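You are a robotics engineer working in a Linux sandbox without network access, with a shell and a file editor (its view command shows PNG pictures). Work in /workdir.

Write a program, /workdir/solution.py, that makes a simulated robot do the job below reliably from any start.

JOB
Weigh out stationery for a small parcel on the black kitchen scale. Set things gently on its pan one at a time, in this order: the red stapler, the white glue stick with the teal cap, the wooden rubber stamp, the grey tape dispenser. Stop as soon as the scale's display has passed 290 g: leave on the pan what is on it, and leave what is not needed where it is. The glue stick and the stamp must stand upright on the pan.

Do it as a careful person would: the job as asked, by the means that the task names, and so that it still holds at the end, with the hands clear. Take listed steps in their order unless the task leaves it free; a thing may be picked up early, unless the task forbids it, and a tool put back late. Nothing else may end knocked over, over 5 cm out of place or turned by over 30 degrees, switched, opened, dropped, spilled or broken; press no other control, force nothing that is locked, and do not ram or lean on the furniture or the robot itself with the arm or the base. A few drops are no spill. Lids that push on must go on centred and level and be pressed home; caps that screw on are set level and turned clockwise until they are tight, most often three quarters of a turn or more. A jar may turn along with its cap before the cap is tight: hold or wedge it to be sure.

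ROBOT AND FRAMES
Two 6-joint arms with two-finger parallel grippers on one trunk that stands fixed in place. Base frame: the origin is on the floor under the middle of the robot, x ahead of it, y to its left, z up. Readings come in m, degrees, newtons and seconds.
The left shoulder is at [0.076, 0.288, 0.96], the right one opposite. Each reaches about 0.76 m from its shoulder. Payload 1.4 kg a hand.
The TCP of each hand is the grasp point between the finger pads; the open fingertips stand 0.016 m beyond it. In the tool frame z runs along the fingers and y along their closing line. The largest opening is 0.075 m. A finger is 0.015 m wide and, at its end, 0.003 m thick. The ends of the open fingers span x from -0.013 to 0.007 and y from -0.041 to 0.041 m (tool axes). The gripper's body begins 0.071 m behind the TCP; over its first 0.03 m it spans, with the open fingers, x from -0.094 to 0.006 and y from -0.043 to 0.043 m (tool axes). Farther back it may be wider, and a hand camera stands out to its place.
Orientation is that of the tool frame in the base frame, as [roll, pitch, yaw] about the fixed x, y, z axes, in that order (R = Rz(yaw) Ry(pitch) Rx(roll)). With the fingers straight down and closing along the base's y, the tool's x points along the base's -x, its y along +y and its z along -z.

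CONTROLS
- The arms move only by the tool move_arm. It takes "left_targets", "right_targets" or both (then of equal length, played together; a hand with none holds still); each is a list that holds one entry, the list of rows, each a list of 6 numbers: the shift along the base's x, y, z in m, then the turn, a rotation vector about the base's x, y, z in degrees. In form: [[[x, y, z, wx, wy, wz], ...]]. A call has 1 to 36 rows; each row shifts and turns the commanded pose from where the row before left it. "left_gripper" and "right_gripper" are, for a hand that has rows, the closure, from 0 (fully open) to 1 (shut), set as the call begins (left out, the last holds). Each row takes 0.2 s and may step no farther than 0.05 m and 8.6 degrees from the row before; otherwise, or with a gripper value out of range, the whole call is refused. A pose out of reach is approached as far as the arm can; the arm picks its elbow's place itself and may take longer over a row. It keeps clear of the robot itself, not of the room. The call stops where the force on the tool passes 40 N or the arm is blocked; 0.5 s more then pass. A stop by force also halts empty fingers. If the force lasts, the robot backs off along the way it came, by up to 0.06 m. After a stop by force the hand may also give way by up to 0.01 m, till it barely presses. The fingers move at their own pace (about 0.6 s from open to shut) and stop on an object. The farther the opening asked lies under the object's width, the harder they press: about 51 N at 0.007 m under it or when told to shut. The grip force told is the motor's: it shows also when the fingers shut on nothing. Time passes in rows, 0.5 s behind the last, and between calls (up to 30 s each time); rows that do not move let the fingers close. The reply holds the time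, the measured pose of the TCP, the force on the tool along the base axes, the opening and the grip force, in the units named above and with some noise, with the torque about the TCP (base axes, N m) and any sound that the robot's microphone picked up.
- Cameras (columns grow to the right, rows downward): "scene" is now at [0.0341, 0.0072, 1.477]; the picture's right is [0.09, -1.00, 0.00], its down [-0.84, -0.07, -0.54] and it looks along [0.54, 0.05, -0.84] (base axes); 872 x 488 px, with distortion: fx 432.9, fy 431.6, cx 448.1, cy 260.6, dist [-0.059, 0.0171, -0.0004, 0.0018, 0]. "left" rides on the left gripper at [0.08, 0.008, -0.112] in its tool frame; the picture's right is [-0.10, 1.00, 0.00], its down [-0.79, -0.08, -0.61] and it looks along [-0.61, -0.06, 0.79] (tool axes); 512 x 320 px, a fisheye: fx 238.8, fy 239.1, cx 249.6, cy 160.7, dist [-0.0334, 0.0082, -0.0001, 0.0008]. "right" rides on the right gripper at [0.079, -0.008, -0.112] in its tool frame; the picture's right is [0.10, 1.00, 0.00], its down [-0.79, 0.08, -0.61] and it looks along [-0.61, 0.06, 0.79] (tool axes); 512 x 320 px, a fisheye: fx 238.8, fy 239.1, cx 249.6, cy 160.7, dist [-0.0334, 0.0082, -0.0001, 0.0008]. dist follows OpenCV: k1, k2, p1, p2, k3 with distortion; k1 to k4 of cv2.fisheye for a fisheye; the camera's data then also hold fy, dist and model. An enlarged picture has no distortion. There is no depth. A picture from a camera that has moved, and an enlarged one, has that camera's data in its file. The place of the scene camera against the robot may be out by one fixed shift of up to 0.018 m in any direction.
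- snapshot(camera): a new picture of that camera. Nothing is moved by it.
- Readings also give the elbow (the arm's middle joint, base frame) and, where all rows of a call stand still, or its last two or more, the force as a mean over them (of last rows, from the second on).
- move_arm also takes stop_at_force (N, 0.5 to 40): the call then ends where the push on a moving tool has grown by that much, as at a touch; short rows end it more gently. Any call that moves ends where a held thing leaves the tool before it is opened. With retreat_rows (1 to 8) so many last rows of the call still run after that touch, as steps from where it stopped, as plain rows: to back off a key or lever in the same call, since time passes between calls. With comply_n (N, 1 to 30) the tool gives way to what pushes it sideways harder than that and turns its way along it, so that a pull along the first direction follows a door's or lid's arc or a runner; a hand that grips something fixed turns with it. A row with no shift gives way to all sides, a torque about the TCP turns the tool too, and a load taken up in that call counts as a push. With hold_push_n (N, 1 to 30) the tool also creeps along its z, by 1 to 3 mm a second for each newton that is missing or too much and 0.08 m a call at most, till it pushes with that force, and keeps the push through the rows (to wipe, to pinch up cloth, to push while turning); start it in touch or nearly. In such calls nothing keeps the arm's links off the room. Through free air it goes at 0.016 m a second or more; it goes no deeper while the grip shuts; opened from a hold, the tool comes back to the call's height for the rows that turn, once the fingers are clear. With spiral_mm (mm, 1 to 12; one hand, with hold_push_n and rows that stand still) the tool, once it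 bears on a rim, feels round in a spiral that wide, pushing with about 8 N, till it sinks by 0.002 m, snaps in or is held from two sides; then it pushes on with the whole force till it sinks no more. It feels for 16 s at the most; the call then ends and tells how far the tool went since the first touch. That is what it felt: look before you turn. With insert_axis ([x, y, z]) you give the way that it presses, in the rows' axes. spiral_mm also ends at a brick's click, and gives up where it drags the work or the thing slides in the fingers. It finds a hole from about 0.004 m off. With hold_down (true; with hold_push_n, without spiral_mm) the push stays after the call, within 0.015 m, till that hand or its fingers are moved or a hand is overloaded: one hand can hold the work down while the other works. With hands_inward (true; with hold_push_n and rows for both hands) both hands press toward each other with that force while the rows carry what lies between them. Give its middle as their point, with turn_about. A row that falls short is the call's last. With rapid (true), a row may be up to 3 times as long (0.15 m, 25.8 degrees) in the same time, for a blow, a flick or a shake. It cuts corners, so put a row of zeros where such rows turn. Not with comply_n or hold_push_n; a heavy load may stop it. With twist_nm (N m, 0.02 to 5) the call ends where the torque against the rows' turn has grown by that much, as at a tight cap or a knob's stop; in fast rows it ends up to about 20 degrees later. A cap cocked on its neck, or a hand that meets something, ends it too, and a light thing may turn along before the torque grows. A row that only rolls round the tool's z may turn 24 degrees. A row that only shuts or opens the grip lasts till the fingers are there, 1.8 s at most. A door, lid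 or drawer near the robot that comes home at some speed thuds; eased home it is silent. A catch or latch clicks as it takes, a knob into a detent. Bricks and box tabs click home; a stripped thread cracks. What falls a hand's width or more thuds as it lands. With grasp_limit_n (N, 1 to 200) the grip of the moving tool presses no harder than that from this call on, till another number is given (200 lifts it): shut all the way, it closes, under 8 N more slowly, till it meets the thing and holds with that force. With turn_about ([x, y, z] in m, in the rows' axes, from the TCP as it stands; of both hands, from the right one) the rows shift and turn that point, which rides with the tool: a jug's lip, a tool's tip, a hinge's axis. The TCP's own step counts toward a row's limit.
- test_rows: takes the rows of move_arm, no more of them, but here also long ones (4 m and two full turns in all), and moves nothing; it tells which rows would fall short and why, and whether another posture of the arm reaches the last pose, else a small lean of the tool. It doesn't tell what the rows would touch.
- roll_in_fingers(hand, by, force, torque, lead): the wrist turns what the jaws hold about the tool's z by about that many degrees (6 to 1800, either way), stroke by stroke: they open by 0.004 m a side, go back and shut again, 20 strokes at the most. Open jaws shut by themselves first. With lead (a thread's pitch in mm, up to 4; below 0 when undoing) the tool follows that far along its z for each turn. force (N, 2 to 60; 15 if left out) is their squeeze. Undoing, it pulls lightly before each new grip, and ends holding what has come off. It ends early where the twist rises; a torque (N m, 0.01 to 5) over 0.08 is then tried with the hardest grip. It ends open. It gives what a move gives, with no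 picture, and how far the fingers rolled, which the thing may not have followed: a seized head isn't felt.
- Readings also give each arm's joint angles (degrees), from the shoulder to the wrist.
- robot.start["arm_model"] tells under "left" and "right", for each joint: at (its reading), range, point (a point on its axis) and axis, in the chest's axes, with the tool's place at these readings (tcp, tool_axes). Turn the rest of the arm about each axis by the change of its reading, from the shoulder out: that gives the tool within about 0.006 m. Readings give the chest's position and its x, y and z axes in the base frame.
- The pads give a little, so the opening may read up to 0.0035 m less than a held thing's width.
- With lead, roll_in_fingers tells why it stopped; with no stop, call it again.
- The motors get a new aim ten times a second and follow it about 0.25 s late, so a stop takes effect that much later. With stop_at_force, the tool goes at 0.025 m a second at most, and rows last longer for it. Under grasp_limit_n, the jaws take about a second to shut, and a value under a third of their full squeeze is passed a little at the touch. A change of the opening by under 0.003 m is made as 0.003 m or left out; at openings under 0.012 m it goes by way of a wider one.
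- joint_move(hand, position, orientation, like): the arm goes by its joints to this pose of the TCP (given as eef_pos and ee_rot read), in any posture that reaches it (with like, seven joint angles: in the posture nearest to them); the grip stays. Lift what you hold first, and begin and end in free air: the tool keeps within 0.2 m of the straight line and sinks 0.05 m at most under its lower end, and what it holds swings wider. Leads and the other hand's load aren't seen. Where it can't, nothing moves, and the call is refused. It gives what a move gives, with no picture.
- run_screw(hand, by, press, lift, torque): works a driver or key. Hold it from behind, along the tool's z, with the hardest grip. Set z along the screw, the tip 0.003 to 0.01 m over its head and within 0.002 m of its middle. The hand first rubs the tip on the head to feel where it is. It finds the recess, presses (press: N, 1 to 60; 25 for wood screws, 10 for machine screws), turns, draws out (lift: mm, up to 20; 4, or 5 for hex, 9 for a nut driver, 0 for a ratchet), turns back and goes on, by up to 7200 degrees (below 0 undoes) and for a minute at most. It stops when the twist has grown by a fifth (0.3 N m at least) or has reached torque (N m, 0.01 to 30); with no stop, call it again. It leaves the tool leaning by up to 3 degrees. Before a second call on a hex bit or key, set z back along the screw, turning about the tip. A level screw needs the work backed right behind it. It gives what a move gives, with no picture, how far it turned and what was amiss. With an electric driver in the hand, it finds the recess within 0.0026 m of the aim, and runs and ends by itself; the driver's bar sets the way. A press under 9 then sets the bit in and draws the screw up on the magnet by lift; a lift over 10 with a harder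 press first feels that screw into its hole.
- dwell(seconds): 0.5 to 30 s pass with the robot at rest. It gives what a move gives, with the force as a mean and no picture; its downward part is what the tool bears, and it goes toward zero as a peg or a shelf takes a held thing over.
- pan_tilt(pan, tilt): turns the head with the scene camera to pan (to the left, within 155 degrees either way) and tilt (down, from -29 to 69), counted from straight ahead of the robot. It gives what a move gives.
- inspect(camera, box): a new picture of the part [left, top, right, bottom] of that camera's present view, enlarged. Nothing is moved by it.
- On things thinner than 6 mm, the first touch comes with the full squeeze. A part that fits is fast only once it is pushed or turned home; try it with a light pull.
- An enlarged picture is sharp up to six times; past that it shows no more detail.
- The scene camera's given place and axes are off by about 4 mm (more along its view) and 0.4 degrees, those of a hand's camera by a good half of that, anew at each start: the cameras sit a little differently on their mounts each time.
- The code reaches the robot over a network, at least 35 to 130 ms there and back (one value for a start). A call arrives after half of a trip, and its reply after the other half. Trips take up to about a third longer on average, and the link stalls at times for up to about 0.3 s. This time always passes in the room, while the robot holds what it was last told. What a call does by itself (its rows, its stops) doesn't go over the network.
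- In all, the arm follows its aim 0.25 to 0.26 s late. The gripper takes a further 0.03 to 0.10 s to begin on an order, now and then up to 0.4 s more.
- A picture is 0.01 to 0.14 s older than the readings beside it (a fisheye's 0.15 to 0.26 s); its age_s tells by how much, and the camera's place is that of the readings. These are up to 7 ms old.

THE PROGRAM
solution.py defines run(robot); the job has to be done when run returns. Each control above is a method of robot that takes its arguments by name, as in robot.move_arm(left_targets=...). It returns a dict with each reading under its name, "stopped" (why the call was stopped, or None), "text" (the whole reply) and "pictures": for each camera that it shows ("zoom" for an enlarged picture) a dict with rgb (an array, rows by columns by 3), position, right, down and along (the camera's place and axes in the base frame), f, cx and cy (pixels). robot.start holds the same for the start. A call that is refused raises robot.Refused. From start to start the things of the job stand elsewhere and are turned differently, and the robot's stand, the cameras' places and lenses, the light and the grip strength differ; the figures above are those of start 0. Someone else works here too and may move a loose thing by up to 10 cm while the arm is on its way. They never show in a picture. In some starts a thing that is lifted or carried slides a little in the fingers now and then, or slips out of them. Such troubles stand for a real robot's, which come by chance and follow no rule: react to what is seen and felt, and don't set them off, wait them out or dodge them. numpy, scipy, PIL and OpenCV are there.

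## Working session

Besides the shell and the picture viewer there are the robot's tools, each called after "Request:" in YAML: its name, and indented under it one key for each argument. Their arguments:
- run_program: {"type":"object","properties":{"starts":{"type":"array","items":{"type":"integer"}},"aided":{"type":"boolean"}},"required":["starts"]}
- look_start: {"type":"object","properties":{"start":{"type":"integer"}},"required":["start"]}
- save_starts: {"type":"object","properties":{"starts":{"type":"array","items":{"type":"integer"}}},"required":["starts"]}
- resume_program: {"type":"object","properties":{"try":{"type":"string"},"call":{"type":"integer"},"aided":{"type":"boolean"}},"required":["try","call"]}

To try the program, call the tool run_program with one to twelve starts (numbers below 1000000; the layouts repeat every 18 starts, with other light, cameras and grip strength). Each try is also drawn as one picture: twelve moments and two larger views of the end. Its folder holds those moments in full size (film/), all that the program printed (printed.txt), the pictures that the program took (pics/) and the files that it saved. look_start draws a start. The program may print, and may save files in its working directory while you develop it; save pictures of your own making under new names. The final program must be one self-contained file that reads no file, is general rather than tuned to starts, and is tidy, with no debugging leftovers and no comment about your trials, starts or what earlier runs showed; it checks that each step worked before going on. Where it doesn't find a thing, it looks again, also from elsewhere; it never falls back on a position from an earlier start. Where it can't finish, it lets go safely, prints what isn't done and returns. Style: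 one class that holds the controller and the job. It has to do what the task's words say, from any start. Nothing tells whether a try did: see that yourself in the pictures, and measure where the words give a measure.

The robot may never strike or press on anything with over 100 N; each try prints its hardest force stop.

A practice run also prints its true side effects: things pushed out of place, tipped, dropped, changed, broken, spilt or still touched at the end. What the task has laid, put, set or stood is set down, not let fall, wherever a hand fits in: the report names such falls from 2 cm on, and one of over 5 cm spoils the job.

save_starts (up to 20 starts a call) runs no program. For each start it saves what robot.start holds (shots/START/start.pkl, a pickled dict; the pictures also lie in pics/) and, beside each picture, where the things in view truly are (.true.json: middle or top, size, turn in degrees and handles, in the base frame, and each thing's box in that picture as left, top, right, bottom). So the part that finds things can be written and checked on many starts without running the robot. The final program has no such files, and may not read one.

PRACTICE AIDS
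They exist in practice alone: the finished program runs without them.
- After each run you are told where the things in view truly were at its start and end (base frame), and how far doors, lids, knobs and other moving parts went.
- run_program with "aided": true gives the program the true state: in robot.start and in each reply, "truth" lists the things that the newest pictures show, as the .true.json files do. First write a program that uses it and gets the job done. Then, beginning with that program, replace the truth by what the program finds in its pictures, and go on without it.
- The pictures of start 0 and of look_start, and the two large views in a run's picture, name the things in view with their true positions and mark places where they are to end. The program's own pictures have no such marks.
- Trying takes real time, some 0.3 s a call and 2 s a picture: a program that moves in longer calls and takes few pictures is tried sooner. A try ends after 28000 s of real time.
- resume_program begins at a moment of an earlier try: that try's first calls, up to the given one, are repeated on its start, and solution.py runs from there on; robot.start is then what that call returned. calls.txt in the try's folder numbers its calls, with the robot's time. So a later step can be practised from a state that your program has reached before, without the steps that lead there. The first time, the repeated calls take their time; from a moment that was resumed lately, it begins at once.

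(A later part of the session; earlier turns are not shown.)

```bash
cd /workdir && grep -v "fit #\|sight\|display" runs/016_start2228/log.txt | awk '$1>=150' | cut -c1-175 | head -90
```

```text
 150.5    move left 0 [538.  47. 838.] miss [0.4 -2.1 0.9 | -0.1 -0.0 -0.2] w 74.7 f 0 F [-1.2, -0.4, 0.5]
 150.5 !! deliver staged slip
 152.5    move left 1 [538.  47. 971.] miss [0.3 -0.1 -0.6 | 0.1 0.3 -0.0] w 74.7 f 0 F [-0.3, -0.5, -2.0]
 156.3    move left 1 [ 200.  389. 1000.] miss [0.3 -0.6 -0.1 | 0.1 0.0 -0.5] w 74.7 f 0 F [-0.8, -2.4, -1.5]
 156.3 SURVEY
 156.3    recognise #147 glue stick at [505.  85. 782.] m0.95 v1.00 s176 (0.548 0.020 0.770 yaw -152 lean 90.0)
 156.3   find glue stick vs truth [ 0.  -0.1] yaw 1 tilt 90
 156.3 MAKE_SURE_OF scale
 156.3 MAKE_SURE_OF stapler
 156.3 MAKE_SURE_OF glue stick
 156.3 TAKE glue stick
 156.3 MAKE_SURE_OF glue stick
 156.3 PLAN glue stick left (0.548 0.020 0.770 yaw -152 lean 90.0) heading -62 tilt 25 0.9s
 161.7    move left 1 [511.  89. 919.] miss [-1.7 1.8 2.8 | -0.2 -0.5 0.4] w 74.7 f 0 F [-6.6, 2.5, -1.1]
 161.7 CLOSE_IN left glue stick
 163.1    move left 0 [511.  89. 919.] miss [-1.7 1.7 2.8 | -0.3 -0.6 0.4] w 74.7 f 0 F [-5.7, 2.2, -1.1]
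 163.1   spot (0.547 0.017 0.771 yaw -153 lean 90.3) vs truth [-0.9 -2.5] yaw -0 tilt 90
 164.9    move left 1 [516.  84. 828.] miss [3.2 -0.6 -0.2 | -0.2 0.1 -0.3] w 74.7 f 0 F [2.6, 0.1, 2.0]
 165.9    move left 1 [512.  86. 824.] miss [-0.9 0.9 -4.3 | 0.1 0.7 -0.1] w 74.7 f 0 F [4.6, -0.4, -1.1]
 166.9    move left 1 [511.  84. 826.] miss [-1.5 -0.6 -2.8 | 0.1 0.7 0.3] w 74.7 f 0 F [4.9, -1.1, -2.0]
 167.8    move left 1 [513.  85. 827.] miss [0.7 0.5 -1.7 | 0.1 0.0 -0.1] w 74.7 f 0 F [2.8, -0.9, -1.9]
 167.8   spot (0.548 0.019 0.772 yaw -153 lean 90.8) vs truth [ 0.2 -1.1] yaw 0 tilt 90
 169.3    move left 1 [513.  85. 786.] miss [-0.9 -1.2 7.0 | -0.0 -0.7 -0.1] w 74.7 f 0 F [0.6, -0.5, 1.0]
 170.3    move left 1 [512.  86. 780.] miss [-1.2 -0.0 0.6 | 0.2 -0.2 0.0] w 74.7 f 0 F [-5.6, 1.7, 1.3]
 170.3   spot (0.548 0.020 0.771 yaw -153 lean 91.2) vs truth [ 0.4 -0.4] yaw 0 tilt 90
 173.6    move left 0 [514.  86. 780.] miss [0.1 -0.6 1.2 | 0.0 -0.1 -0.0] w 23.9 f 30 F [-4.3, 0.8, 0.3]
 173.6 DELIVER
 174.8    move left 1 [509.  89. 789.] miss [-4.7 2.8 -9.7 | 0.4 1.3 0.1] w 23.9 f 30 F [1.7, -1.0, -3.0]
 175.7    move left 1 [515.  86. 799.] miss [1.4 0.4 0.8 | -0.1 -0.1 -0.2] w 23.9 f 30 F [0.2, -0.5, -1.2]
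 175.7   carry (0.549 0.018 0.792 yaw -152 lean 92.7) vs truth [ 0.3 -2.3] yaw 1 tilt 90 -> scale (0.048 0.060 0.018 yaw -0 lean 0.0) 31 top 43
 182.6    move left 10 [484.  77. 828.] miss [2.4 -1.0 5.6 | 0.7 -1.1 0.1] w 23.8 f 29 F [-6.4, 0.9, 0.1]
 182.6   carry (0.540 0.034 0.799 yaw -114 lean 74.4) vs truth [ 1.2 -2. ] yaw 0 tilt 73 -> scale (0.048 0.060 0.018 yaw -0 lean 0.0) 22 top 43
 189.4    move left 10 [494.  73. 847.] miss [0.8 0.3 -1.3 | 0.5 -0.1 0.3] w 23.8 f 29 F [-0.5, -0.9, -0.5]
 189.4   carry (0.543 0.057 0.789 yaw -57 lean 45.9) vs truth [ 0.9 -1.2] yaw 1 tilt 45 -> scale (0.048 0.060 0.018 yaw -0 lean 0.0) 14 top 42
 199.1    move left 14 [564.  65. 849.] miss [-2.3 -1.0 -5.3 | 0.4 0.4 0.8] w 23.8 f 30 F [4.6, 0.9, -2.3]
 199.1   carry (0.562 0.054 0.773 yaw 1 lean 0.5) vs truth [-1.5 -0.8] yaw 0 tilt 1 -> scale (0.048 0.060 0.018 yaw -0 lean 0.0) 3 top 38
 199.1 LOWER left
 201.0    move left 1 [569.  67. 844.] miss [2.9 0.5 4.7 | 0.0 -0.7 -0.1] w 23.8 f 30 F [5.5, 1.3, -1.6]
 202.0    move left 1 [565.  66. 837.] miss [-1.2 -0.2 -2.1 | 0.1 0.3 0.1] w 23.8 f 30 F [0.8, -0.1, -0.2]
 203.0    move left 1 [568.  67. 840.] miss [2.0 0.7 5.6 | -0.2 -0.5 -0.3] w 23.8 f 29 F [2.1, -1.2, 0.5]
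 203.9    move left 1 [564.  66. 833.] miss [-2.1 -0.4 -5.6 | -0.1 0.8 0.2] w 23.8 f 30 F [4.6, 0.6, -2.0]
 203.9 RELEASE left
 205.8    move left 0 [565.  65. 834.] miss [-0.8 -0.7 -4.9 | -0.3 0.3 0.2] w 74.7 f 0 F [5.7, 0.8, -2.7]
 207.6    move left 1 [564.  66. 950.] miss [-1.2 0.7 -0.3 | 0.1 0.6 -0.0] w 74.7 f 0 F [0.5, 0.1, -2.3]
 209.2    move left 1 [473. 145. 967.] miss [268.2 -246.7 -27.6 | -41.5 42.2 57.8] w 74.7 f 0 F [11.5, 2.4, 0.0]
 209.2 SURVEY
 209.2    recognise #189 glue stick at [605.  60. 782.] m0.95 v1.00 s170 (0.565 0.056 0.758 yaw 46 lean 0.3)
 209.2   find glue stick vs truth [-0.   0.4] yaw 46 tilt 0
 209.2 MAKE_SURE_OF scale
 209.2 MAKE_SURE_OF stapler
 209.2 MAKE_SURE_OF glue stick
 212.3    move left 1 [465. 150. 967.] miss [260.0 -241.7 -27.3 | -40.8 41.4 56.8] w 74.7 f 0 F [6.5, 0.9, 0.1]
 212.3 TAKE rubber stamp
 212.3 MAKE_SURE_OF rubber stamp
 212.3    test_rows left hand would fall short: row 1, 2, 3, 4, 5, 6, 7, 8, 9, 10, 11, 12, 13, 14, 15, 16, 17, 18, 19, 20, 21, 22 (row 1: joint 4 at its end (1 is at the shoul
 212.3    test_rows left hand would fall short: row 1, 2, 3, 4, 5, 6, 7, 8, 9, 10, 11, 12, 13, 14, 15, 16, 17, 18, 19, 20, 21, 22, 23 (row 1: joint 4 at its end (1 is at the s
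 212.3    test_rows left hand would fall short: row 1, 2, 3, 4, 5, 6, 7, 8, 9, 10, 11, 12, 13, 14, 15, 16, 17, 18, 19, 20, 21, 22 (row 1: joint 4 at its end (1 is at the shoul
 212.3    test_rows left hand would fall short: row 1, 2, 3, 4, 5, 6, 7, 8, 9, 10, 11, 12, 13, 14, 15, 16, 17, 18, 19, 20, 21, 22, 23 (row 1: joint 4 at its end (1 is at the s
 212.3    test_rows left hand would fall short: row 1, 2, 3, 4, 5, 6, 7, 8, 9, 10, 11, 12, 13, 14, 15, 16, 17, 18, 19, 20, 21, 22, 23 (row 1: joint 4 at its end (1 is at the s
 212.3    test_rows left hand would fall short: row 1, 2, 3, 4, 5, 6, 7, 8, 9, 10, 11, 12, 13, 14, 15, 16, 17, 18, 19, 20, 21, 22, 23, 24 (row 1: joint 4 at its end (1 is at t
 212.3    test_rows left hand would fall short: row 1, 2, 3, 4, 5, 6, 7, 8, 9, 10, 11, 12, 13, 14, 15, 16, 17, 18, 19, 20, 21, 22, 23 (row 1: joint 4 at its end (1 is at the s
 212.3    test_rows left hand would fall short: row 1, 2, 3, 4, 5, 6, 7, 8, 9, 10, 11, 12, 13, 14, 15, 16, 17, 18, 19, 20, 21, 22, 23 (row 1: joint 4 at its end (1 is at the s
 212.3    test_rows left hand would fall short: row 1, 2, 3, 4, 5, 6, 7, 8, 9, 10, 11, 12, 13, 14, 15, 16, 17, 18, 19, 20, 21, 22 (row 1: joint 4 at its end (1 is at the shoul
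 212.3    test_rows left hand would fall short: row 1, 2, 3, 4, 5, 6, 7, 8, 9, 10, 11, 12, 13, 14, 15, 16, 17, 18, 19, 20, 21, 22, 23 (row 1: joint 4 at its end (1 is at the s
 212.3    test_rows left hand would fall short: row 1, 2, 3, 4, 5, 6, 7, 8, 9, 10, 11, 12, 13, 14, 15, 16, 17, 18, 19, 20, 21, 22, 23 (row 1: joint 4 at its end (1 is at the s
 212.3    test_rows left hand would fall short: row 1, 2, 3, 4, 5, 6, 7, 8, 9, 10, 11, 12, 13, 14, 15, 16, 17, 18, 19, 20, 21, 22, 23 (row 1: joint 4 at its end (1 is at the s
 212.3    test_rows left hand would fall short: row 1, 2, 3, 4, 5, 6, 7, 8, 9, 10, 11, 12, 13, 14, 15, 16, 17, 18, 19, 20, 21, 22, 23 (row 1: joint 4 at its end (1 is at the s
 212.3    test_rows left hand would fall short: row 1, 2, 3, 4, 5, 6, 7, 8, 9, 10, 11, 12, 13, 14, 15, 16, 17, 18, 19, 20, 21, 22, 23 (row 1: joint 4 at its end (1 is at the s
 212.3    test_rows left hand would fall short: row 1, 2, 3, 4, 5, 6, 7, 8, 9, 10, 11, 12, 13, 14, 15, 16, 17, 18, 19, 20, 21, 22, 23 (row 1: joint 4 at its end (1 is at the s
 212.3    test_rows left hand would fall short: row 1, 2, 3, 4, 5, 6, 7, 8, 9, 10, 11, 12, 13, 14, 15, 16, 17, 18, 19, 20, 21, 22, 23 (row 1: joint 4 at its end (1 is at the s
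 212.3    test_rows left hand would fall short: row 1, 2, 3, 4, 5, 6, 7, 8, 9, 10, 11, 12, 13, 14, 15, 16, 17, 18, 19, 20, 21, 22 (row 1: joint 4 at its end (1 is at the shoul
 212.3    test_rows left hand would fall short: row 1, 2, 3, 4, 5, 6, 7, 8, 9, 10, 11, 12, 13, 14, 15, 16, 17, 18, 19, 20, 21, 22, 23 (row 1: joint 4 at its end (1 is at the s
 212.3    test_rows left hand would fall short: row 1, 2, 3, 4, 5, 6, 7, 8, 9, 10, 11, 12, 13, 14, 15, 16, 17, 18, 19, 20, 21, 22, 23 (row 1: joint 4 at its end (1 is at the s
 212.3    test_rows left hand would fall short: row 1, 2, 3, 4, 5, 6, 7, 8, 9, 10, 11, 12, 13, 14, 15, 16, 17, 18, 19, 20, 21, 22 (row 1: joint 4 at its end (1 is at the shoul
 212.3    test_rows left hand would fall short: row 1, 2, 3, 4, 5, 6, 7, 8, 9, 10, 11, 12, 13, 14, 15, 16, 17, 18, 19, 20, 21, 22, 23 (row 1: joint 4 at its end (1 is at the s
 212.3    test_rows left hand would fall short: row 1, 2, 3, 4, 5, 6, 7, 8, 9, 10, 11, 12, 13, 14, 15, 16, 17, 18, 19, 20, 21, 22, 23 (row 1: joint 4 at its end (1 is at the s
 212.3    test_rows left hand would fall short: row 1, 2, 3, 4, 5, 6, 7, 8, 9, 10, 11, 12, 13, 14, 15, 16, 17, 18, 19, 20, 21, 22 (row 1: joint 4 at its end (1 is at the shoul
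 212.3    test_rows left hand would fall short: row 1, 2, 3, 4, 5, 6, 7, 8, 9, 10, 11, 12, 13, 14, 15, 16, 17, 18, 19, 20, 21, 22, 23 (row 1: joint 4 at its end (1 is at the s
 212.3    test_rows left hand would fall short: row 1, 2, 3, 4, 5, 6, 7, 8, 9, 10, 11, 12, 13, 14, 15, 16, 17, 18, 19, 20, 21, 22, 23 (row 1: joint 4 at its end (1 is at the s
 212.3    test_rows left hand would fall short: row 1, 2, 3, 4, 5, 6, 7, 8, 9, 10, 11, 12, 13, 14, 15, 16, 17, 18, 19, 20, 21, 22 (row 1: joint 4 at its end (1 is at the shoul
 212.3    test_rows left hand would fall short: row 1, 2, 3, 4, 5, 6, 7, 8, 9, 10, 11, 12, 13, 14, 15, 16, 17, 18, 19, 20, 21, 22, 23 (row 1: joint 4 at its end (1 is at the s
 212.3    test_rows left hand would fall short: row 1, 2, 3, 4, 5, 6, 7, 8, 9, 10, 11, 12, 13, 14, 15, 16, 17, 18, 19, 20, 21, 22, 23 (row 1: joint 4 at its end (1 is at the s
 212.3    test_rows left hand would fall short: row 1, 2, 3, 4, 5, 6, 7, 8, 9, 10, 11, 12, 13, 14, 15, 16, 17, 18, 19, 20, 21, 22 (row 1: joint 4 at its end (1 is at the shoul
 212.3    test_rows left hand would fall short: row 1, 2, 3, 4, 5, 6, 7, 8, 9, 10, 11, 12, 13, 14, 15, 16, 17, 18, 19, 20, 21, 22 (row 1: joint 4 at its end (1 is at the shoul
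 212.3    test_rows right hand would fall short: row 2 (row 2: the arm would meet the other arm; short by 0.104 m and 0.0 degrees; another posture of the arm reaches the last 
 212.3 PLAN rubber stamp right (0.436 0.234 0.741 yaw -170 lean 0.8) heading 45 tilt 50 2.6s
 221.5    move right 1 [437. 222. 912.] miss [0.9 -12.6 -7.8 | -1.7 1.5 -0.4] w 74.7 f 1 F [-8.8, -14.6, -2.0]
 221.5 CLOSE_IN right rubber stamp
 222.8    move right 0 [437. 222. 912.] miss [0.9 -12.6 -7.4 | -1.6 1.4 -0.4] w 74.7 f 1 F [-5.4, -9.8, -1.5]
 222.8   spot (0.439 0.241 0.746 yaw -170 lean 0.7) vs truth [0.7 4.4] yaw 1 tilt 0
```

View /workdir/runs/016_start2228/film.png

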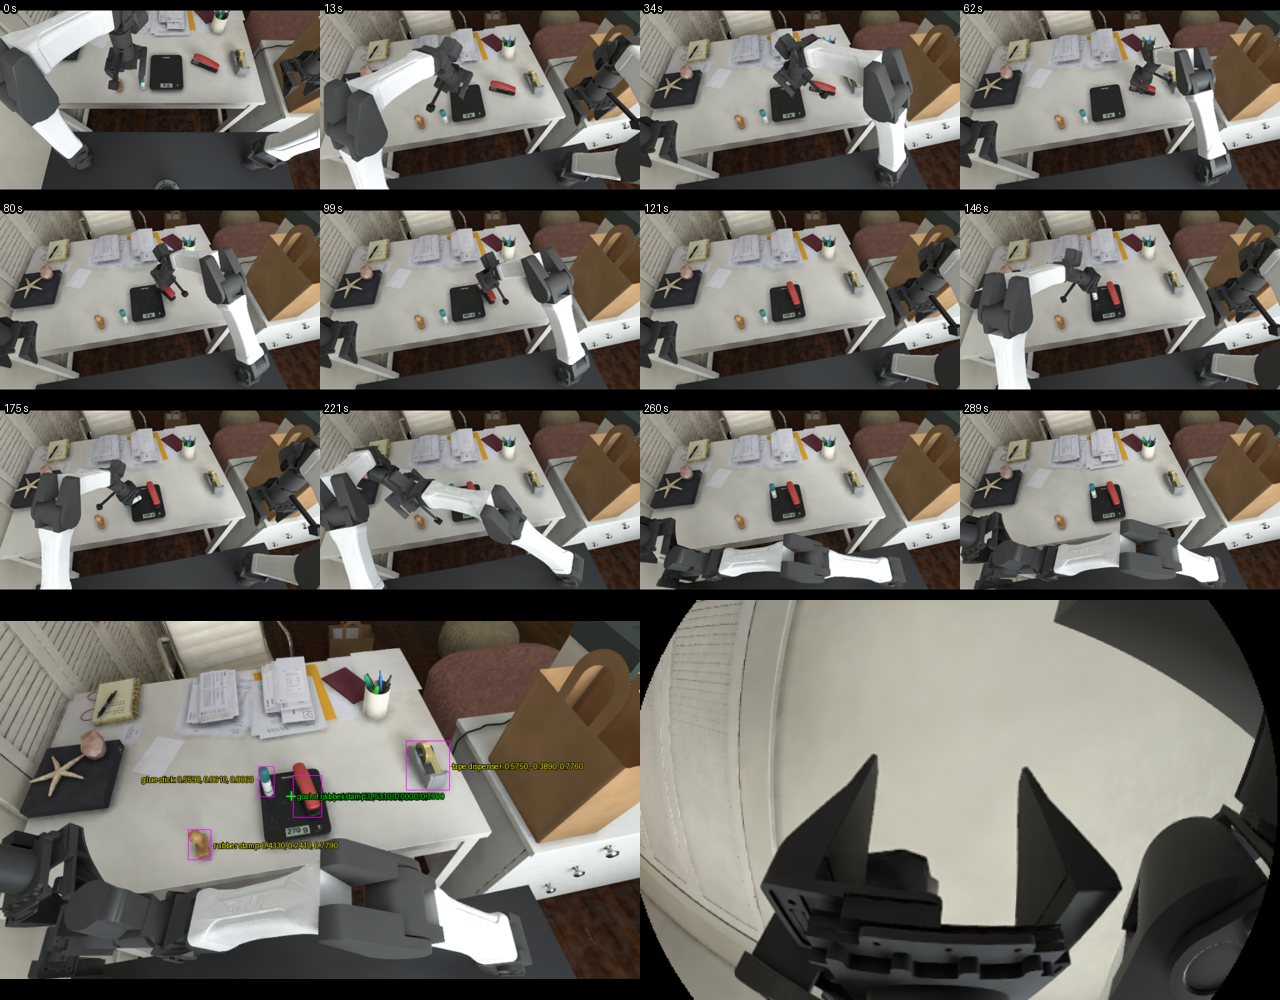

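```bash
cd /workdir && grep -v "fit #\|sight\|display\|test_rows" runs/016_start2228/log.txt | awk '$1>=221' | cut -c1-175 | head -40; grep -n "" runs/016_start2228/calls.txt | sed -n 183,198p | cut -c1-420; grep test_rows runs/016_start2228/log.txt | sed -n '1p;$p'
```

```text
 221.5    move right 1 [437. 222. 912.] miss [0.9 -12.6 -7.8 | -1.7 1.5 -0.4] w 74.7 f 1 F [-8.8, -14.6, -2.0]
 221.5 CLOSE_IN right rubber stamp
 222.8    move right 0 [437. 222. 912.] miss [0.9 -12.6 -7.4 | -1.6 1.4 -0.4] w 74.7 f 1 F [-5.4, -9.8, -1.5]
 222.8   spot (0.439 0.241 0.746 yaw -170 lean 0.7) vs truth [0.7 4.4] yaw 1 tilt 0
 224.4    move right 1 [452. 247. 894.] miss [12.1 6.4 37.0 | 2.8 -3.7 -1.3] w 75.0 f 2 F [1.0, -1.7, 7.4]
 225.6    move right 1 [452. 251. 888.] miss [12.4 10.2 31.8 | 3.6 -3.9 -0.8] w 74.7 f 0 F [-1.1, -3.2, 9.8]
 226.8    move right 1 [451. 252. 885.] miss [11.0 11.5 28.1 | 3.6 -3.5 -0.2] w 74.7 f 1 F [-4.1, -7.6, 10.5]
 227.6    move right 1 [451. 253. 884.] miss [11.1 11.8 27.7 | 3.6 -3.5 -0.2] w 74.9 f 2 F [-4.4, -8.1, 11.3]
 227.6   spot (0.436 0.243 0.742 yaw -170 lean 0.9) vs truth [-2.5  6.5] yaw 1 tilt 0
 228.4    move right 1 [451. 253. 884.] miss [14.0 9.6 81.9 | 3.6 -3.6 0.0] w 74.9 f 1 F [-4.2, -7.9, 10.3]
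 229.2    move right 1 [451. 253. 884.] miss [14.0 9.6 81.9 | 3.6 -3.6 0.0] w 74.9 f 1 F [-3.5, -7.9, 10.2]
 230.0    move right 1 [450. 253. 884.] miss [13.5 9.5 81.5 | 3.6 -3.6 0.0] w 74.9 f 1 F [-3.8, -8.1, 11.7]
 230.8    move right 1 [450. 253. 884.] miss [13.5 9.5 81.4 | 3.6 -3.6 -0.1] w 74.9 f 1 F [-4.1, -7.6, 11.2]
 230.8   spot (0.436 0.243 0.742 yaw -170 lean 0.8) vs truth [-2.8  6.6] yaw 1 tilt 0
 231.6    move right 1 [450. 253. 884.] miss [13.7 9.4 81.7 | 3.5 -3.6 0.1] w 74.9 f 0 F [-3.5, -6.8, 9.5]
 232.4    move right 1 [450. 253. 884.] miss [13.7 9.4 81.6 | 3.5 -3.6 0.1] w 74.9 f 1 F [-3.6, -6.5, 10.9]
 233.2    move right 1 [450. 253. 883.] miss [13.7 9.4 81.5 | 3.5 -3.4 0.2] w 74.9 f 1 F [-3.7, -7.0, 10.9]
 233.9    move right 1 [450. 253. 883.] miss [13.6 9.4 81.4 | 3.5 -3.4 0.2] w 74.9 f 1 F [-4.6, -7.4, 11.1]
 233.9   spot (0.436 0.243 0.742 yaw -170 lean 0.8) vs truth [-2.8  6.6] yaw 1 tilt 0
 234.8    move right 1 [450. 253. 883.] miss [13.8 9.5 81.6 | 3.6 -3.5 0.2] w 74.9 f 1 F [-3.9, -7.0, 9.8]
 235.6    move right 1 [450. 253. 883.] miss [13.7 9.5 81.5 | 3.6 -3.5 0.2] w 74.9 f 1 F [-5.0, -7.5, 10.2]
 236.3    move right 1 [450. 253. 883.] miss [13.7 9.5 81.4 | 3.6 -3.5 0.2] w 74.9 f 1 F [-3.4, -8.1, 10.7]
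 237.1    move right 1 [450. 253. 883.] miss [13.7 9.5 81.3 | 3.6 -3.5 0.2] w 74.9 f 1 F [-3.1, -8.0, 10.1]
 237.1 PLAN rubber stamp right (0.436 0.243 0.742 yaw -170 lean 0.8) heading 45 tilt 50 2.6s
 242.6    move right 1 [438. 238. 894.] miss [-9.9 -10.6 -40.7 | -3.7 4.1 0.7] w 74.7 f 0 F [2.8, 1.7, 3.0]
 243.6    move right 1 [432. 229. 900.] miss [-0.5 -7.9 -19.3 | -1.4 1.6 -0.7] w 74.9 f 1 F [3.4, -1.1, 0.5]
 243.6 CLOSE_IN right rubber stamp
 244.9    move right 0 [432. 229. 901.] miss [-0.6 -8.0 -19.1 | -1.4 1.6 -0.8] w 74.9 f 1 F [4.0, 0.1, 0.7]
 244.9   spot (0.437 0.242 0.747 yaw -170 lean 0.9) vs truth [-1.2  5.4] yaw 1 tilt 0
 246.4    move right 1 [442. 246. 890.] miss [4.4 4.1 32.9 | 1.8 -1.5 -0.6] w 74.9 f 1 F [0.4, -4.7, 7.8]
 247.7    move right 1 [445. 250. 885.] miss [7.4 8.7 28.3 | 3.1 -2.5 -0.6] w 75.0 f 2 F [-2.5, -9.8, 10.2]
 248.9    move right 1 [447. 252. 882.] miss [8.9 9.8 24.7 | 3.0 -2.6 -0.5] w 75.0 f 2 F [-7.5, -16.1, 11.0]
 249.6    move right 1 [447. 252. 881.] miss [9.1 10.6 23.9 | 2.9 -2.5 -0.5] w 75.0 f 2 F [-1.2, -4.3, 11.8]
 249.6   spot (0.434 0.243 0.742 yaw -170 lean 0.9) vs truth [-3.8  6.4] yaw 1 tilt 0
 249.6    STOPPED stopped in row 6 (right hand): the arm was blocked (hand on the other arm); the commanded pose is now the measured one
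 252.0    move right 1 [462. 266. 855.] miss [0.0 0.0 0.0 | 0.0 0.0 0.0] w 74.7 f 0 F [-5.7, -10.7, 0.7]
 252.0 !! close_in stopped in row 6 (right hand): the arm was blocked (hand on the other arm); the commanded pose is now the measured one
 252.0 !! take stopped in row 6 (right hand): the arm was blocked (hand on the other arm); the commanded pose is now the measured one
 253.0    move left 1 [490. 198. 924.] miss [0.0 1.3 -4.5 | -0.0 1.0 0.4] w 74.7 f 1 F [-4.4, 0.2, -4.9]
 253.0    STOPPED stopped in row 12 (right hand): the arm was blocked (forearm on the other arm); the commanded pose is now the measured one
183:183 204.0 s inspect
184:184 204.2 s inspect
185:185 205.8 s move_arm
186:186 207.6 s move_arm
187:187 209.2 s move_arm
188:188 209.3 s inspect
189:189 209.5 s inspect
190:190 210.1 s inspect
191:191 211.3 s dwell
192:192 211.4 s inspect
193:193 212.3 s move_arm
194:194 212.5 s test_rows
195:195 212.6 s test_rows
196:196 212.7 s test_rows
197:197 212.8 s test_rows
198:198 212.9 s test_rows
 212.3    test_rows left hand would fall short: row 1, 2, 3, 4, 5, 6, 7, 8, 9, 10, 11, 12, 13, 14, 15, 16, 17, 18, 19, 20, 21, 22 (row 1: joint 4 at its end (1 is at the shoulder); short by 0.291 m and 91.0 degrees; no c
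 237.1    test_rows right hand would fall short: row 2 (row 2: the arm would meet the other arm; short by 0.004 m and 0.0 degrees; another posture of the arm reaches the last pose)
```

```bash
cd /workdir && grep -v "fit #\|sight\|display" runs/016_start2196/log.txt | awk '$1>=70 && $1<=112' | cut -c1-175 | head -40;  grep -v "fit #\|sight\|display" runs/016_start2196/log.txt | grep -B32 -A28 STOPPED | cut -c1-175
```

```text
  72.6    move right 20 [ 593. -134.  820.] miss [-0.4 -2.3 0.9 | 1.1 0.5 -0.0] w 35.3 f 50 F [-2.8, -0.3, -1.0]
  74.0    move right 0 [ 596. -133.  821.] miss [2.9 -0.9 2.7 | 1.2 -0.4 0.2] w 75.0 f 0 F [-2.0, -0.4, 0.0]
  74.0 !! deliver staged slip
  75.6    move right 1 [ 601. -131.  926.] miss [5.1 1.6 11.0 | 0.4 -1.4 0.1] w 75.0 f 0 F [-9.6, -3.1, -3.1]
  79.4    move right 1 [ 199. -391.  999.] miss [-0.7 -0.8 -0.8 | -0.5 -0.2 -0.3] w 75.0 f 0 F [1.5, -0.2, 2.0]
  79.4 SURVEY
  79.4    recognise #65 stapler at [ 570. -130.  764.] m0.88 v1.00 s133 (0.594 -0.135 0.757 yaw 171 lean 0.1)
  79.4   find stapler vs truth [-3.4  0.8] yaw -0 tilt 0
  79.4    recognise #66 tape dispenser at [ 585. -455.  766.] m0.77 v1.00 s142 (0.586 -0.428 0.740 yaw -161 lean 0.1)
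  79.4   find tape dispenser vs truth [-1.9 -1.4] yaw -0 tilt 0
  79.4 MAKE_SURE_OF scale
  79.4 MAKE_SURE_OF stapler
  79.4 TAKE stapler
  79.4 MAKE_SURE_OF stapler
  79.4 PLAN stapler right (0.594 -0.135 0.757 yaw 171 lean 0.1) heading -9 tilt 40 0.1s
  84.5    move right 1 [ 595. -134.  916.] miss [0.6 0.8 1.9 | 0.5 -0.5 0.2] w 75.0 f 0 F [-7.6, -3.4, -0.4]
  84.5 CLOSE_IN right stapler
  86.0    move right 0 [ 595. -134.  917.] miss [0.6 0.8 2.0 | 0.5 -0.5 0.2] w 75.0 f 0 F [-6.2, -2.5, -0.8]
  86.0   spot (0.594 -0.135 0.754 yaw 171 lean 0.2) vs truth [-4.   1.4] yaw -0 tilt 0
  87.7    move right 1 [ 593. -135.  846.] miss [-0.6 -0.3 0.1 | 0.1 0.5 0.3] w 75.0 f 0 F [0.8, -0.6, 2.0]
  87.7   spot (0.594 -0.134 0.753 yaw 170 lean 0.7) vs truth [-3.4  2.1] yaw -1 tilt 0
  89.2    move right 1 [ 595. -134.  795.] miss [1.2 0.1 0.1 | -0.3 -0.0 -0.1] w 75.0 f 0 F [1.4, -0.6, 1.3]
  89.2   spot (0.595 -0.134 0.751 yaw 170 lean 1.0) vs truth [-3.4  2.4] yaw -1 tilt 0
  91.5    move right 0 [ 595. -134.  795.] miss [1.5 -0.2 0.1 | -0.4 -0.2 -0.3] w 35.3 f 50 F [0.1, 0.8, 3.1]
  91.5 DELIVER
  92.6    move right 1 [ 591. -136.  799.] miss [-3.9 -1.6 -14.5 | -0.4 1.1 -0.0] w 35.3 f 51 F [1.5, -0.3, -4.1]
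  93.8    move right 1 [ 587. -137.  801.] miss [-8.0 -2.8 -12.5 | -0.8 2.4 0.1] w 35.3 f 52 F [-0.5, -0.4, -4.8]
  95.0    move right 1 [ 593. -135.  809.] miss [-2.5 -0.9 -4.3 | -0.2 0.9 0.1] w 35.3 f 51 F [2.8, 0.3, -4.2]
  95.9    move right 1 [ 595. -133.  814.] miss [0.1 0.8 0.5 | 0.2 0.0 0.0] w 35.3 f 51 F [2.6, -0.1, -4.4]
  95.9   carry (0.594 -0.135 0.772 yaw 170 lean 0.9) vs truth [-4.1 -0.1] yaw -1 tilt 1 -> scale (0.018 -0.040 0.018 yaw -170 lean 0.0) 6 top 38
  99.3    move right 6 [602. -95. 825.] miss [-0.6 -1.2 4.6 | 0.7 0.1 -0.2] w 35.3 f 52 F [-5.8, -2.9, -1.8]
  99.3   carry (0.601 -0.095 0.783 yaw -171 lean 0.8) vs truth [-3.1 -0.9] yaw -1 tilt 2 -> scale (0.018 -0.040 0.018 yaw -170 lean 0.0) 3 top 38
  99.3 LOWER right
 101.6    move right 1 [603. -94. 806.] miss [-0.2 -0.4 -0.2 | 0.4 0.2 0.1] w 35.3 f 51 F [-0.5, -0.7, -0.5]
 102.5    move right 1 [604. -93. 806.] miss [0.8 0.9 2.7 | 0.2 -0.2 -0.0] w 35.3 f 51 F [-0.3, 0.1, -0.1]
 103.4    move right 1 [603. -94. 804.] miss [0.3 -0.2 -1.0 | -0.4 -0.3 -0.1] w 35.3 f 50 F [-1.8, -1.2, -0.1]
 104.4    move right 1 [602. -93. 801.] miss [-0.4 0.3 -0.7 | 0.1 0.1 0.2] w 35.3 f 51 F [-3.5, -1.2, -0.4]
 104.4 RELEASE right
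 106.2    move right 0 [605. -92. 805.] miss [2.5 1.4 3.3 | 0.3 -0.5 0.2] w 75.0 f 0 F [-3.9, -0.8, 0.1]
 108.0    move right 1 [612. -90. 918.] miss [7.0 2.0 3.9 | 0.6 -1.3 -0.0] w 75.0 f 0 F [-1.0, -0.4, -2.6]
 142.7 LOWER right
 144.8    move right 1 [615. -21. 831.] miss [-0.1 1.0 -0.6 | -0.1 0.3 0.2] w 23.5 f 30 F [1.4, 0.5, 0.9]
 145.8    move right 1 [616. -23. 828.] miss [1.0 -0.5 -1.4 | 0.0 -0.2 -0.1] w 23.5 f 30 F [8.3, 4.7, -0.7]
 145.8 RELEASE right
 147.6    move right 0 [617. -23. 828.] miss [1.4 -0.4 -1.8 | 0.1 -0.3 -0.1] w 59.4 f 0 F [5.8, 2.6, -1.1]
 149.2    move right 1 [616. -23. 914.] miss [0.0 0.3 -0.8 | 0.1 -0.2 -0.0] w 59.4 f 0 F [3.9, 2.5, 0.2]
 153.4    move right 1 [ 200. -390. 1005.] miss [0.3 -0.2 4.8 | 0.2 -0.1 0.4] w 74.5 f 0 F [2.2, -0.6, 1.5]
 153.4 SURVEY
 153.4    recognise #154 glue stick at [660. -25. 781.] m0.94 v1.00 s168 (0.613 -0.023 0.757 yaw 21 lean 0.2)
 153.4   find glue stick vs truth [1.6 0. ] yaw 113 tilt 0
 153.4 MAKE_SURE_OF scale
 153.4 MAKE_SURE_OF stapler
 153.4 MAKE_SURE_OF glue stick
 153.4 TAKE rubber stamp
 153.4 MAKE_SURE_OF rubber stamp
 153.4 PLAN rubber stamp right (0.505 0.149 0.739 yaw 134 lean 0.4) heading 45 tilt 50 1.1s
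 161.5    move right 1 [506. 147. 921.] miss [1.1 -1.3 2.2 | 0.5 -0.1 -0.3] w 74.5 f 0 F [-3.5, -3.7, -1.2]
 161.5 CLOSE_IN right rubber stamp
 162.8    move right 0 [506. 147. 920.] miss [0.9 -1.4 1.5 | 0.3 0.0 -0.2] w 74.5 f 0 F [-4.3, -6.2, -1.1]
 162.8   spot (0.502 0.152 0.739 yaw 133 lean 0.5) vs truth [-1.2  4.2] yaw 0 tilt 0
 164.6    move right 1 [502. 153. 851.] miss [-0.4 1.0 0.6 | -0.2 -0.0 -0.0] w 74.5 f 0 F [-0.1, -1.0, 0.4]
 164.6   spot (0.501 0.152 0.739 yaw 133 lean 0.7) vs truth [-2.3  3.8] yaw -0 tilt 0
 166.1    move right 1 [502. 152. 801.] miss [0.7 0.1 0.6 | 0.2 0.1 -0.3] w 74.5 f 0 F [0.5, 0.4, 1.7]
 166.1   spot (0.502 0.151 0.738 yaw 133 lean 0.7) vs truth [-0.9  2.8] yaw -0 tilt 0
 169.4    move right 0 [501. 151. 799.] miss [0.2 -0.4 -1.3 | 0.3 0.1 -0.3] w 30.2 f 34 F [-0.8, -0.3, 1.3]
 169.4 DELIVER
 170.5    move right 1 [500. 149. 804.] miss [-1.6 -2.0 -12.6 | -0.8 0.7 0.1] w 30.2 f 34 F [3.7, 3.2, -3.7]
 171.5    move right 1 [501. 150. 814.] miss [-0.7 -1.5 -2.9 | -0.5 0.4 -0.1] w 30.2 f 34 F [4.8, 5.0, -3.5]
 172.5    move right 1 [500. 152. 816.] miss [-1.1 0.8 -1.1 | -0.2 0.1 0.1] w 30.2 f 34 F [3.4, 3.5, -2.1]
 172.5   carry (0.500 0.153 0.755 yaw 133 lean 1.7) vs truth [-1.5  3.8] yaw -0 tilt 0 -> scale (-0.022 0.030 0.018 yaw 80 lean 0.0) 18 top 38
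 172.5 STAGED ['topple', 'rubber stamp', -0.03, 40, 0]
 178.5    move right 24 [553.   1. 842.] miss [-0.6 1.0 3.9 | -0.8 -0.5 0.3] w 30.2 f 34 F [-0.2, 1.3, -0.6]
 178.5    STOPPED stopped in row 19 (right hand): the force on the tool passed its limit at 40 N (the readings are from after the stop); the commanded pose is now the measured
 183.0    move right 1 [549.  -3. 822.] miss [0.0 0.0 0.0 | 0.0 0.0 0.0] w 30.0 f 33 F [6.6, 4.4, -1.7]
 183.0 !! deliver stopped in row 19 (right hand): the force on the tool passed its limit at 40 N (the readings are from after the stop); the commanded pose is now the measured
 183.0    STOPPED stopped in row 2 (right hand): the force on the tool changed by as much as was asked; the commanded pose now lies on the row's line, as far along as the tool
 184.1    move right 1 [540.  -8. 812.] miss [0.0 0.0 0.0 | 0.0 0.0 0.0] w 30.0 f 34 F [5.3, 2.9, -2.6]
 184.1 RELEASE right
 185.6    move right 0 [545.  -5. 818.] miss [4.3 2.4 6.3 | 0.7 -1.1 -0.0] w 74.8 f 0 F [2.1, 2.8, 0.8]
 187.4    move right 1 [508. -29. 918.] miss [-1.1 -0.4 1.9 | -0.1 0.1 0.0] w 74.8 f 0 F [9.2, 5.1, 2.1]
 191.2    move right 1 [ 200. -391.  999.] miss [-0.2 -1.3 -0.5 | -0.3 -0.1 0.2] w 74.8 f 0 F [0.4, -0.3, -1.1]
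 191.2 SURVEY
 191.2    recognise #183 rubber stamp at [585. -15. 772.] m0.95 v0.94 s153 (0.523 -0.011 0.773 yaw 86 lean 89.5)
 191.2   find rubber stamp vs truth [-0.3  0.5] yaw 0 tilt 89
 191.2 MAKE_SURE_OF scale
 191.2 MAKE_SURE_OF stapler
 191.2 MAKE_SURE_OF glue stick
 191.2 MAKE_SURE_OF rubber stamp
 191.2 TAKE rubber stamp
 191.2 MAKE_SURE_OF rubber stamp
 191.2 PLAN rubber stamp right (0.523 -0.011 0.773 yaw 86 lean 89.5) heading -4 tilt 40 2.8s
 199.2    move right 1 [570. -20. 911.] miss [-2.3 -1.4 -3.4 | 0.1 0.7 0.0] w 74.8 f 0 F [-9.2, -6.9, -2.9]
 199.2 CLOSE_IN right rubber stamp
 200.8    move right 0 [572. -19. 912.] miss [-0.9 -1.1 -2.6 | 0.1 0.3 -0.1] w 67.8 f 0 F [-5.4, -4.1, -1.8]
 200.8   spot (0.521 -0.010 0.771 yaw 86 lean 89.2) vs truth [-2.4  1.9] yaw 0 tilt 89
 202.7    move right 1 [578. -13. 833.] miss [1.5 0.5 3.8 | 0.2 -0.0 0.0] w 67.8 f 0 F [0.6, -0.2, 1.4]
 203.6    move right 1 [576. -12. 827.] miss [-0.5 0.8 -1.7 | -0.0 0.1 0.0] w 67.8 f 0 F [0.5, 0.5, 1.3]
 203.6   spot (0.521 -0.009 0.771 yaw 86 lean 89.0) vs truth [-2.6  2.4] yaw 0 tilt 89
 205.1    move right 1 [577. -12. 782.] miss [0.7 0.8 3.0 | 0.3 -0.1 0.1] w 67.8 f 0 F [-1.3, -1.2, 1.6]
 206.1    move right 1 [576. -13. 778.] miss [-0.3 -0.0 -0.8 | 0.2 -0.1 0.1] w 67.8 f 0 F [0.8, 0.8, 1.0]
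 206.1   spot (0.520 -0.009 0.770 yaw 86 lean 89.4) vs truth [-3.4  2.2] yaw 0 tilt 89
 209.2    move right 0 [576. -13. 778.] miss [0.3 -0.8 -1.1 | 0.0 -0.3 -0.3] w 30.0 f 29 F [-2.1, -2.0, 1.8]
 209.2 DELIVER
 210.4    move right 1 [572. -17. 783.] miss [-4.6 -3.3 -13.6 | -1.0 1.6 0.1] w 30.0 f 29 F [5.9, 3.6, -4.6]
```

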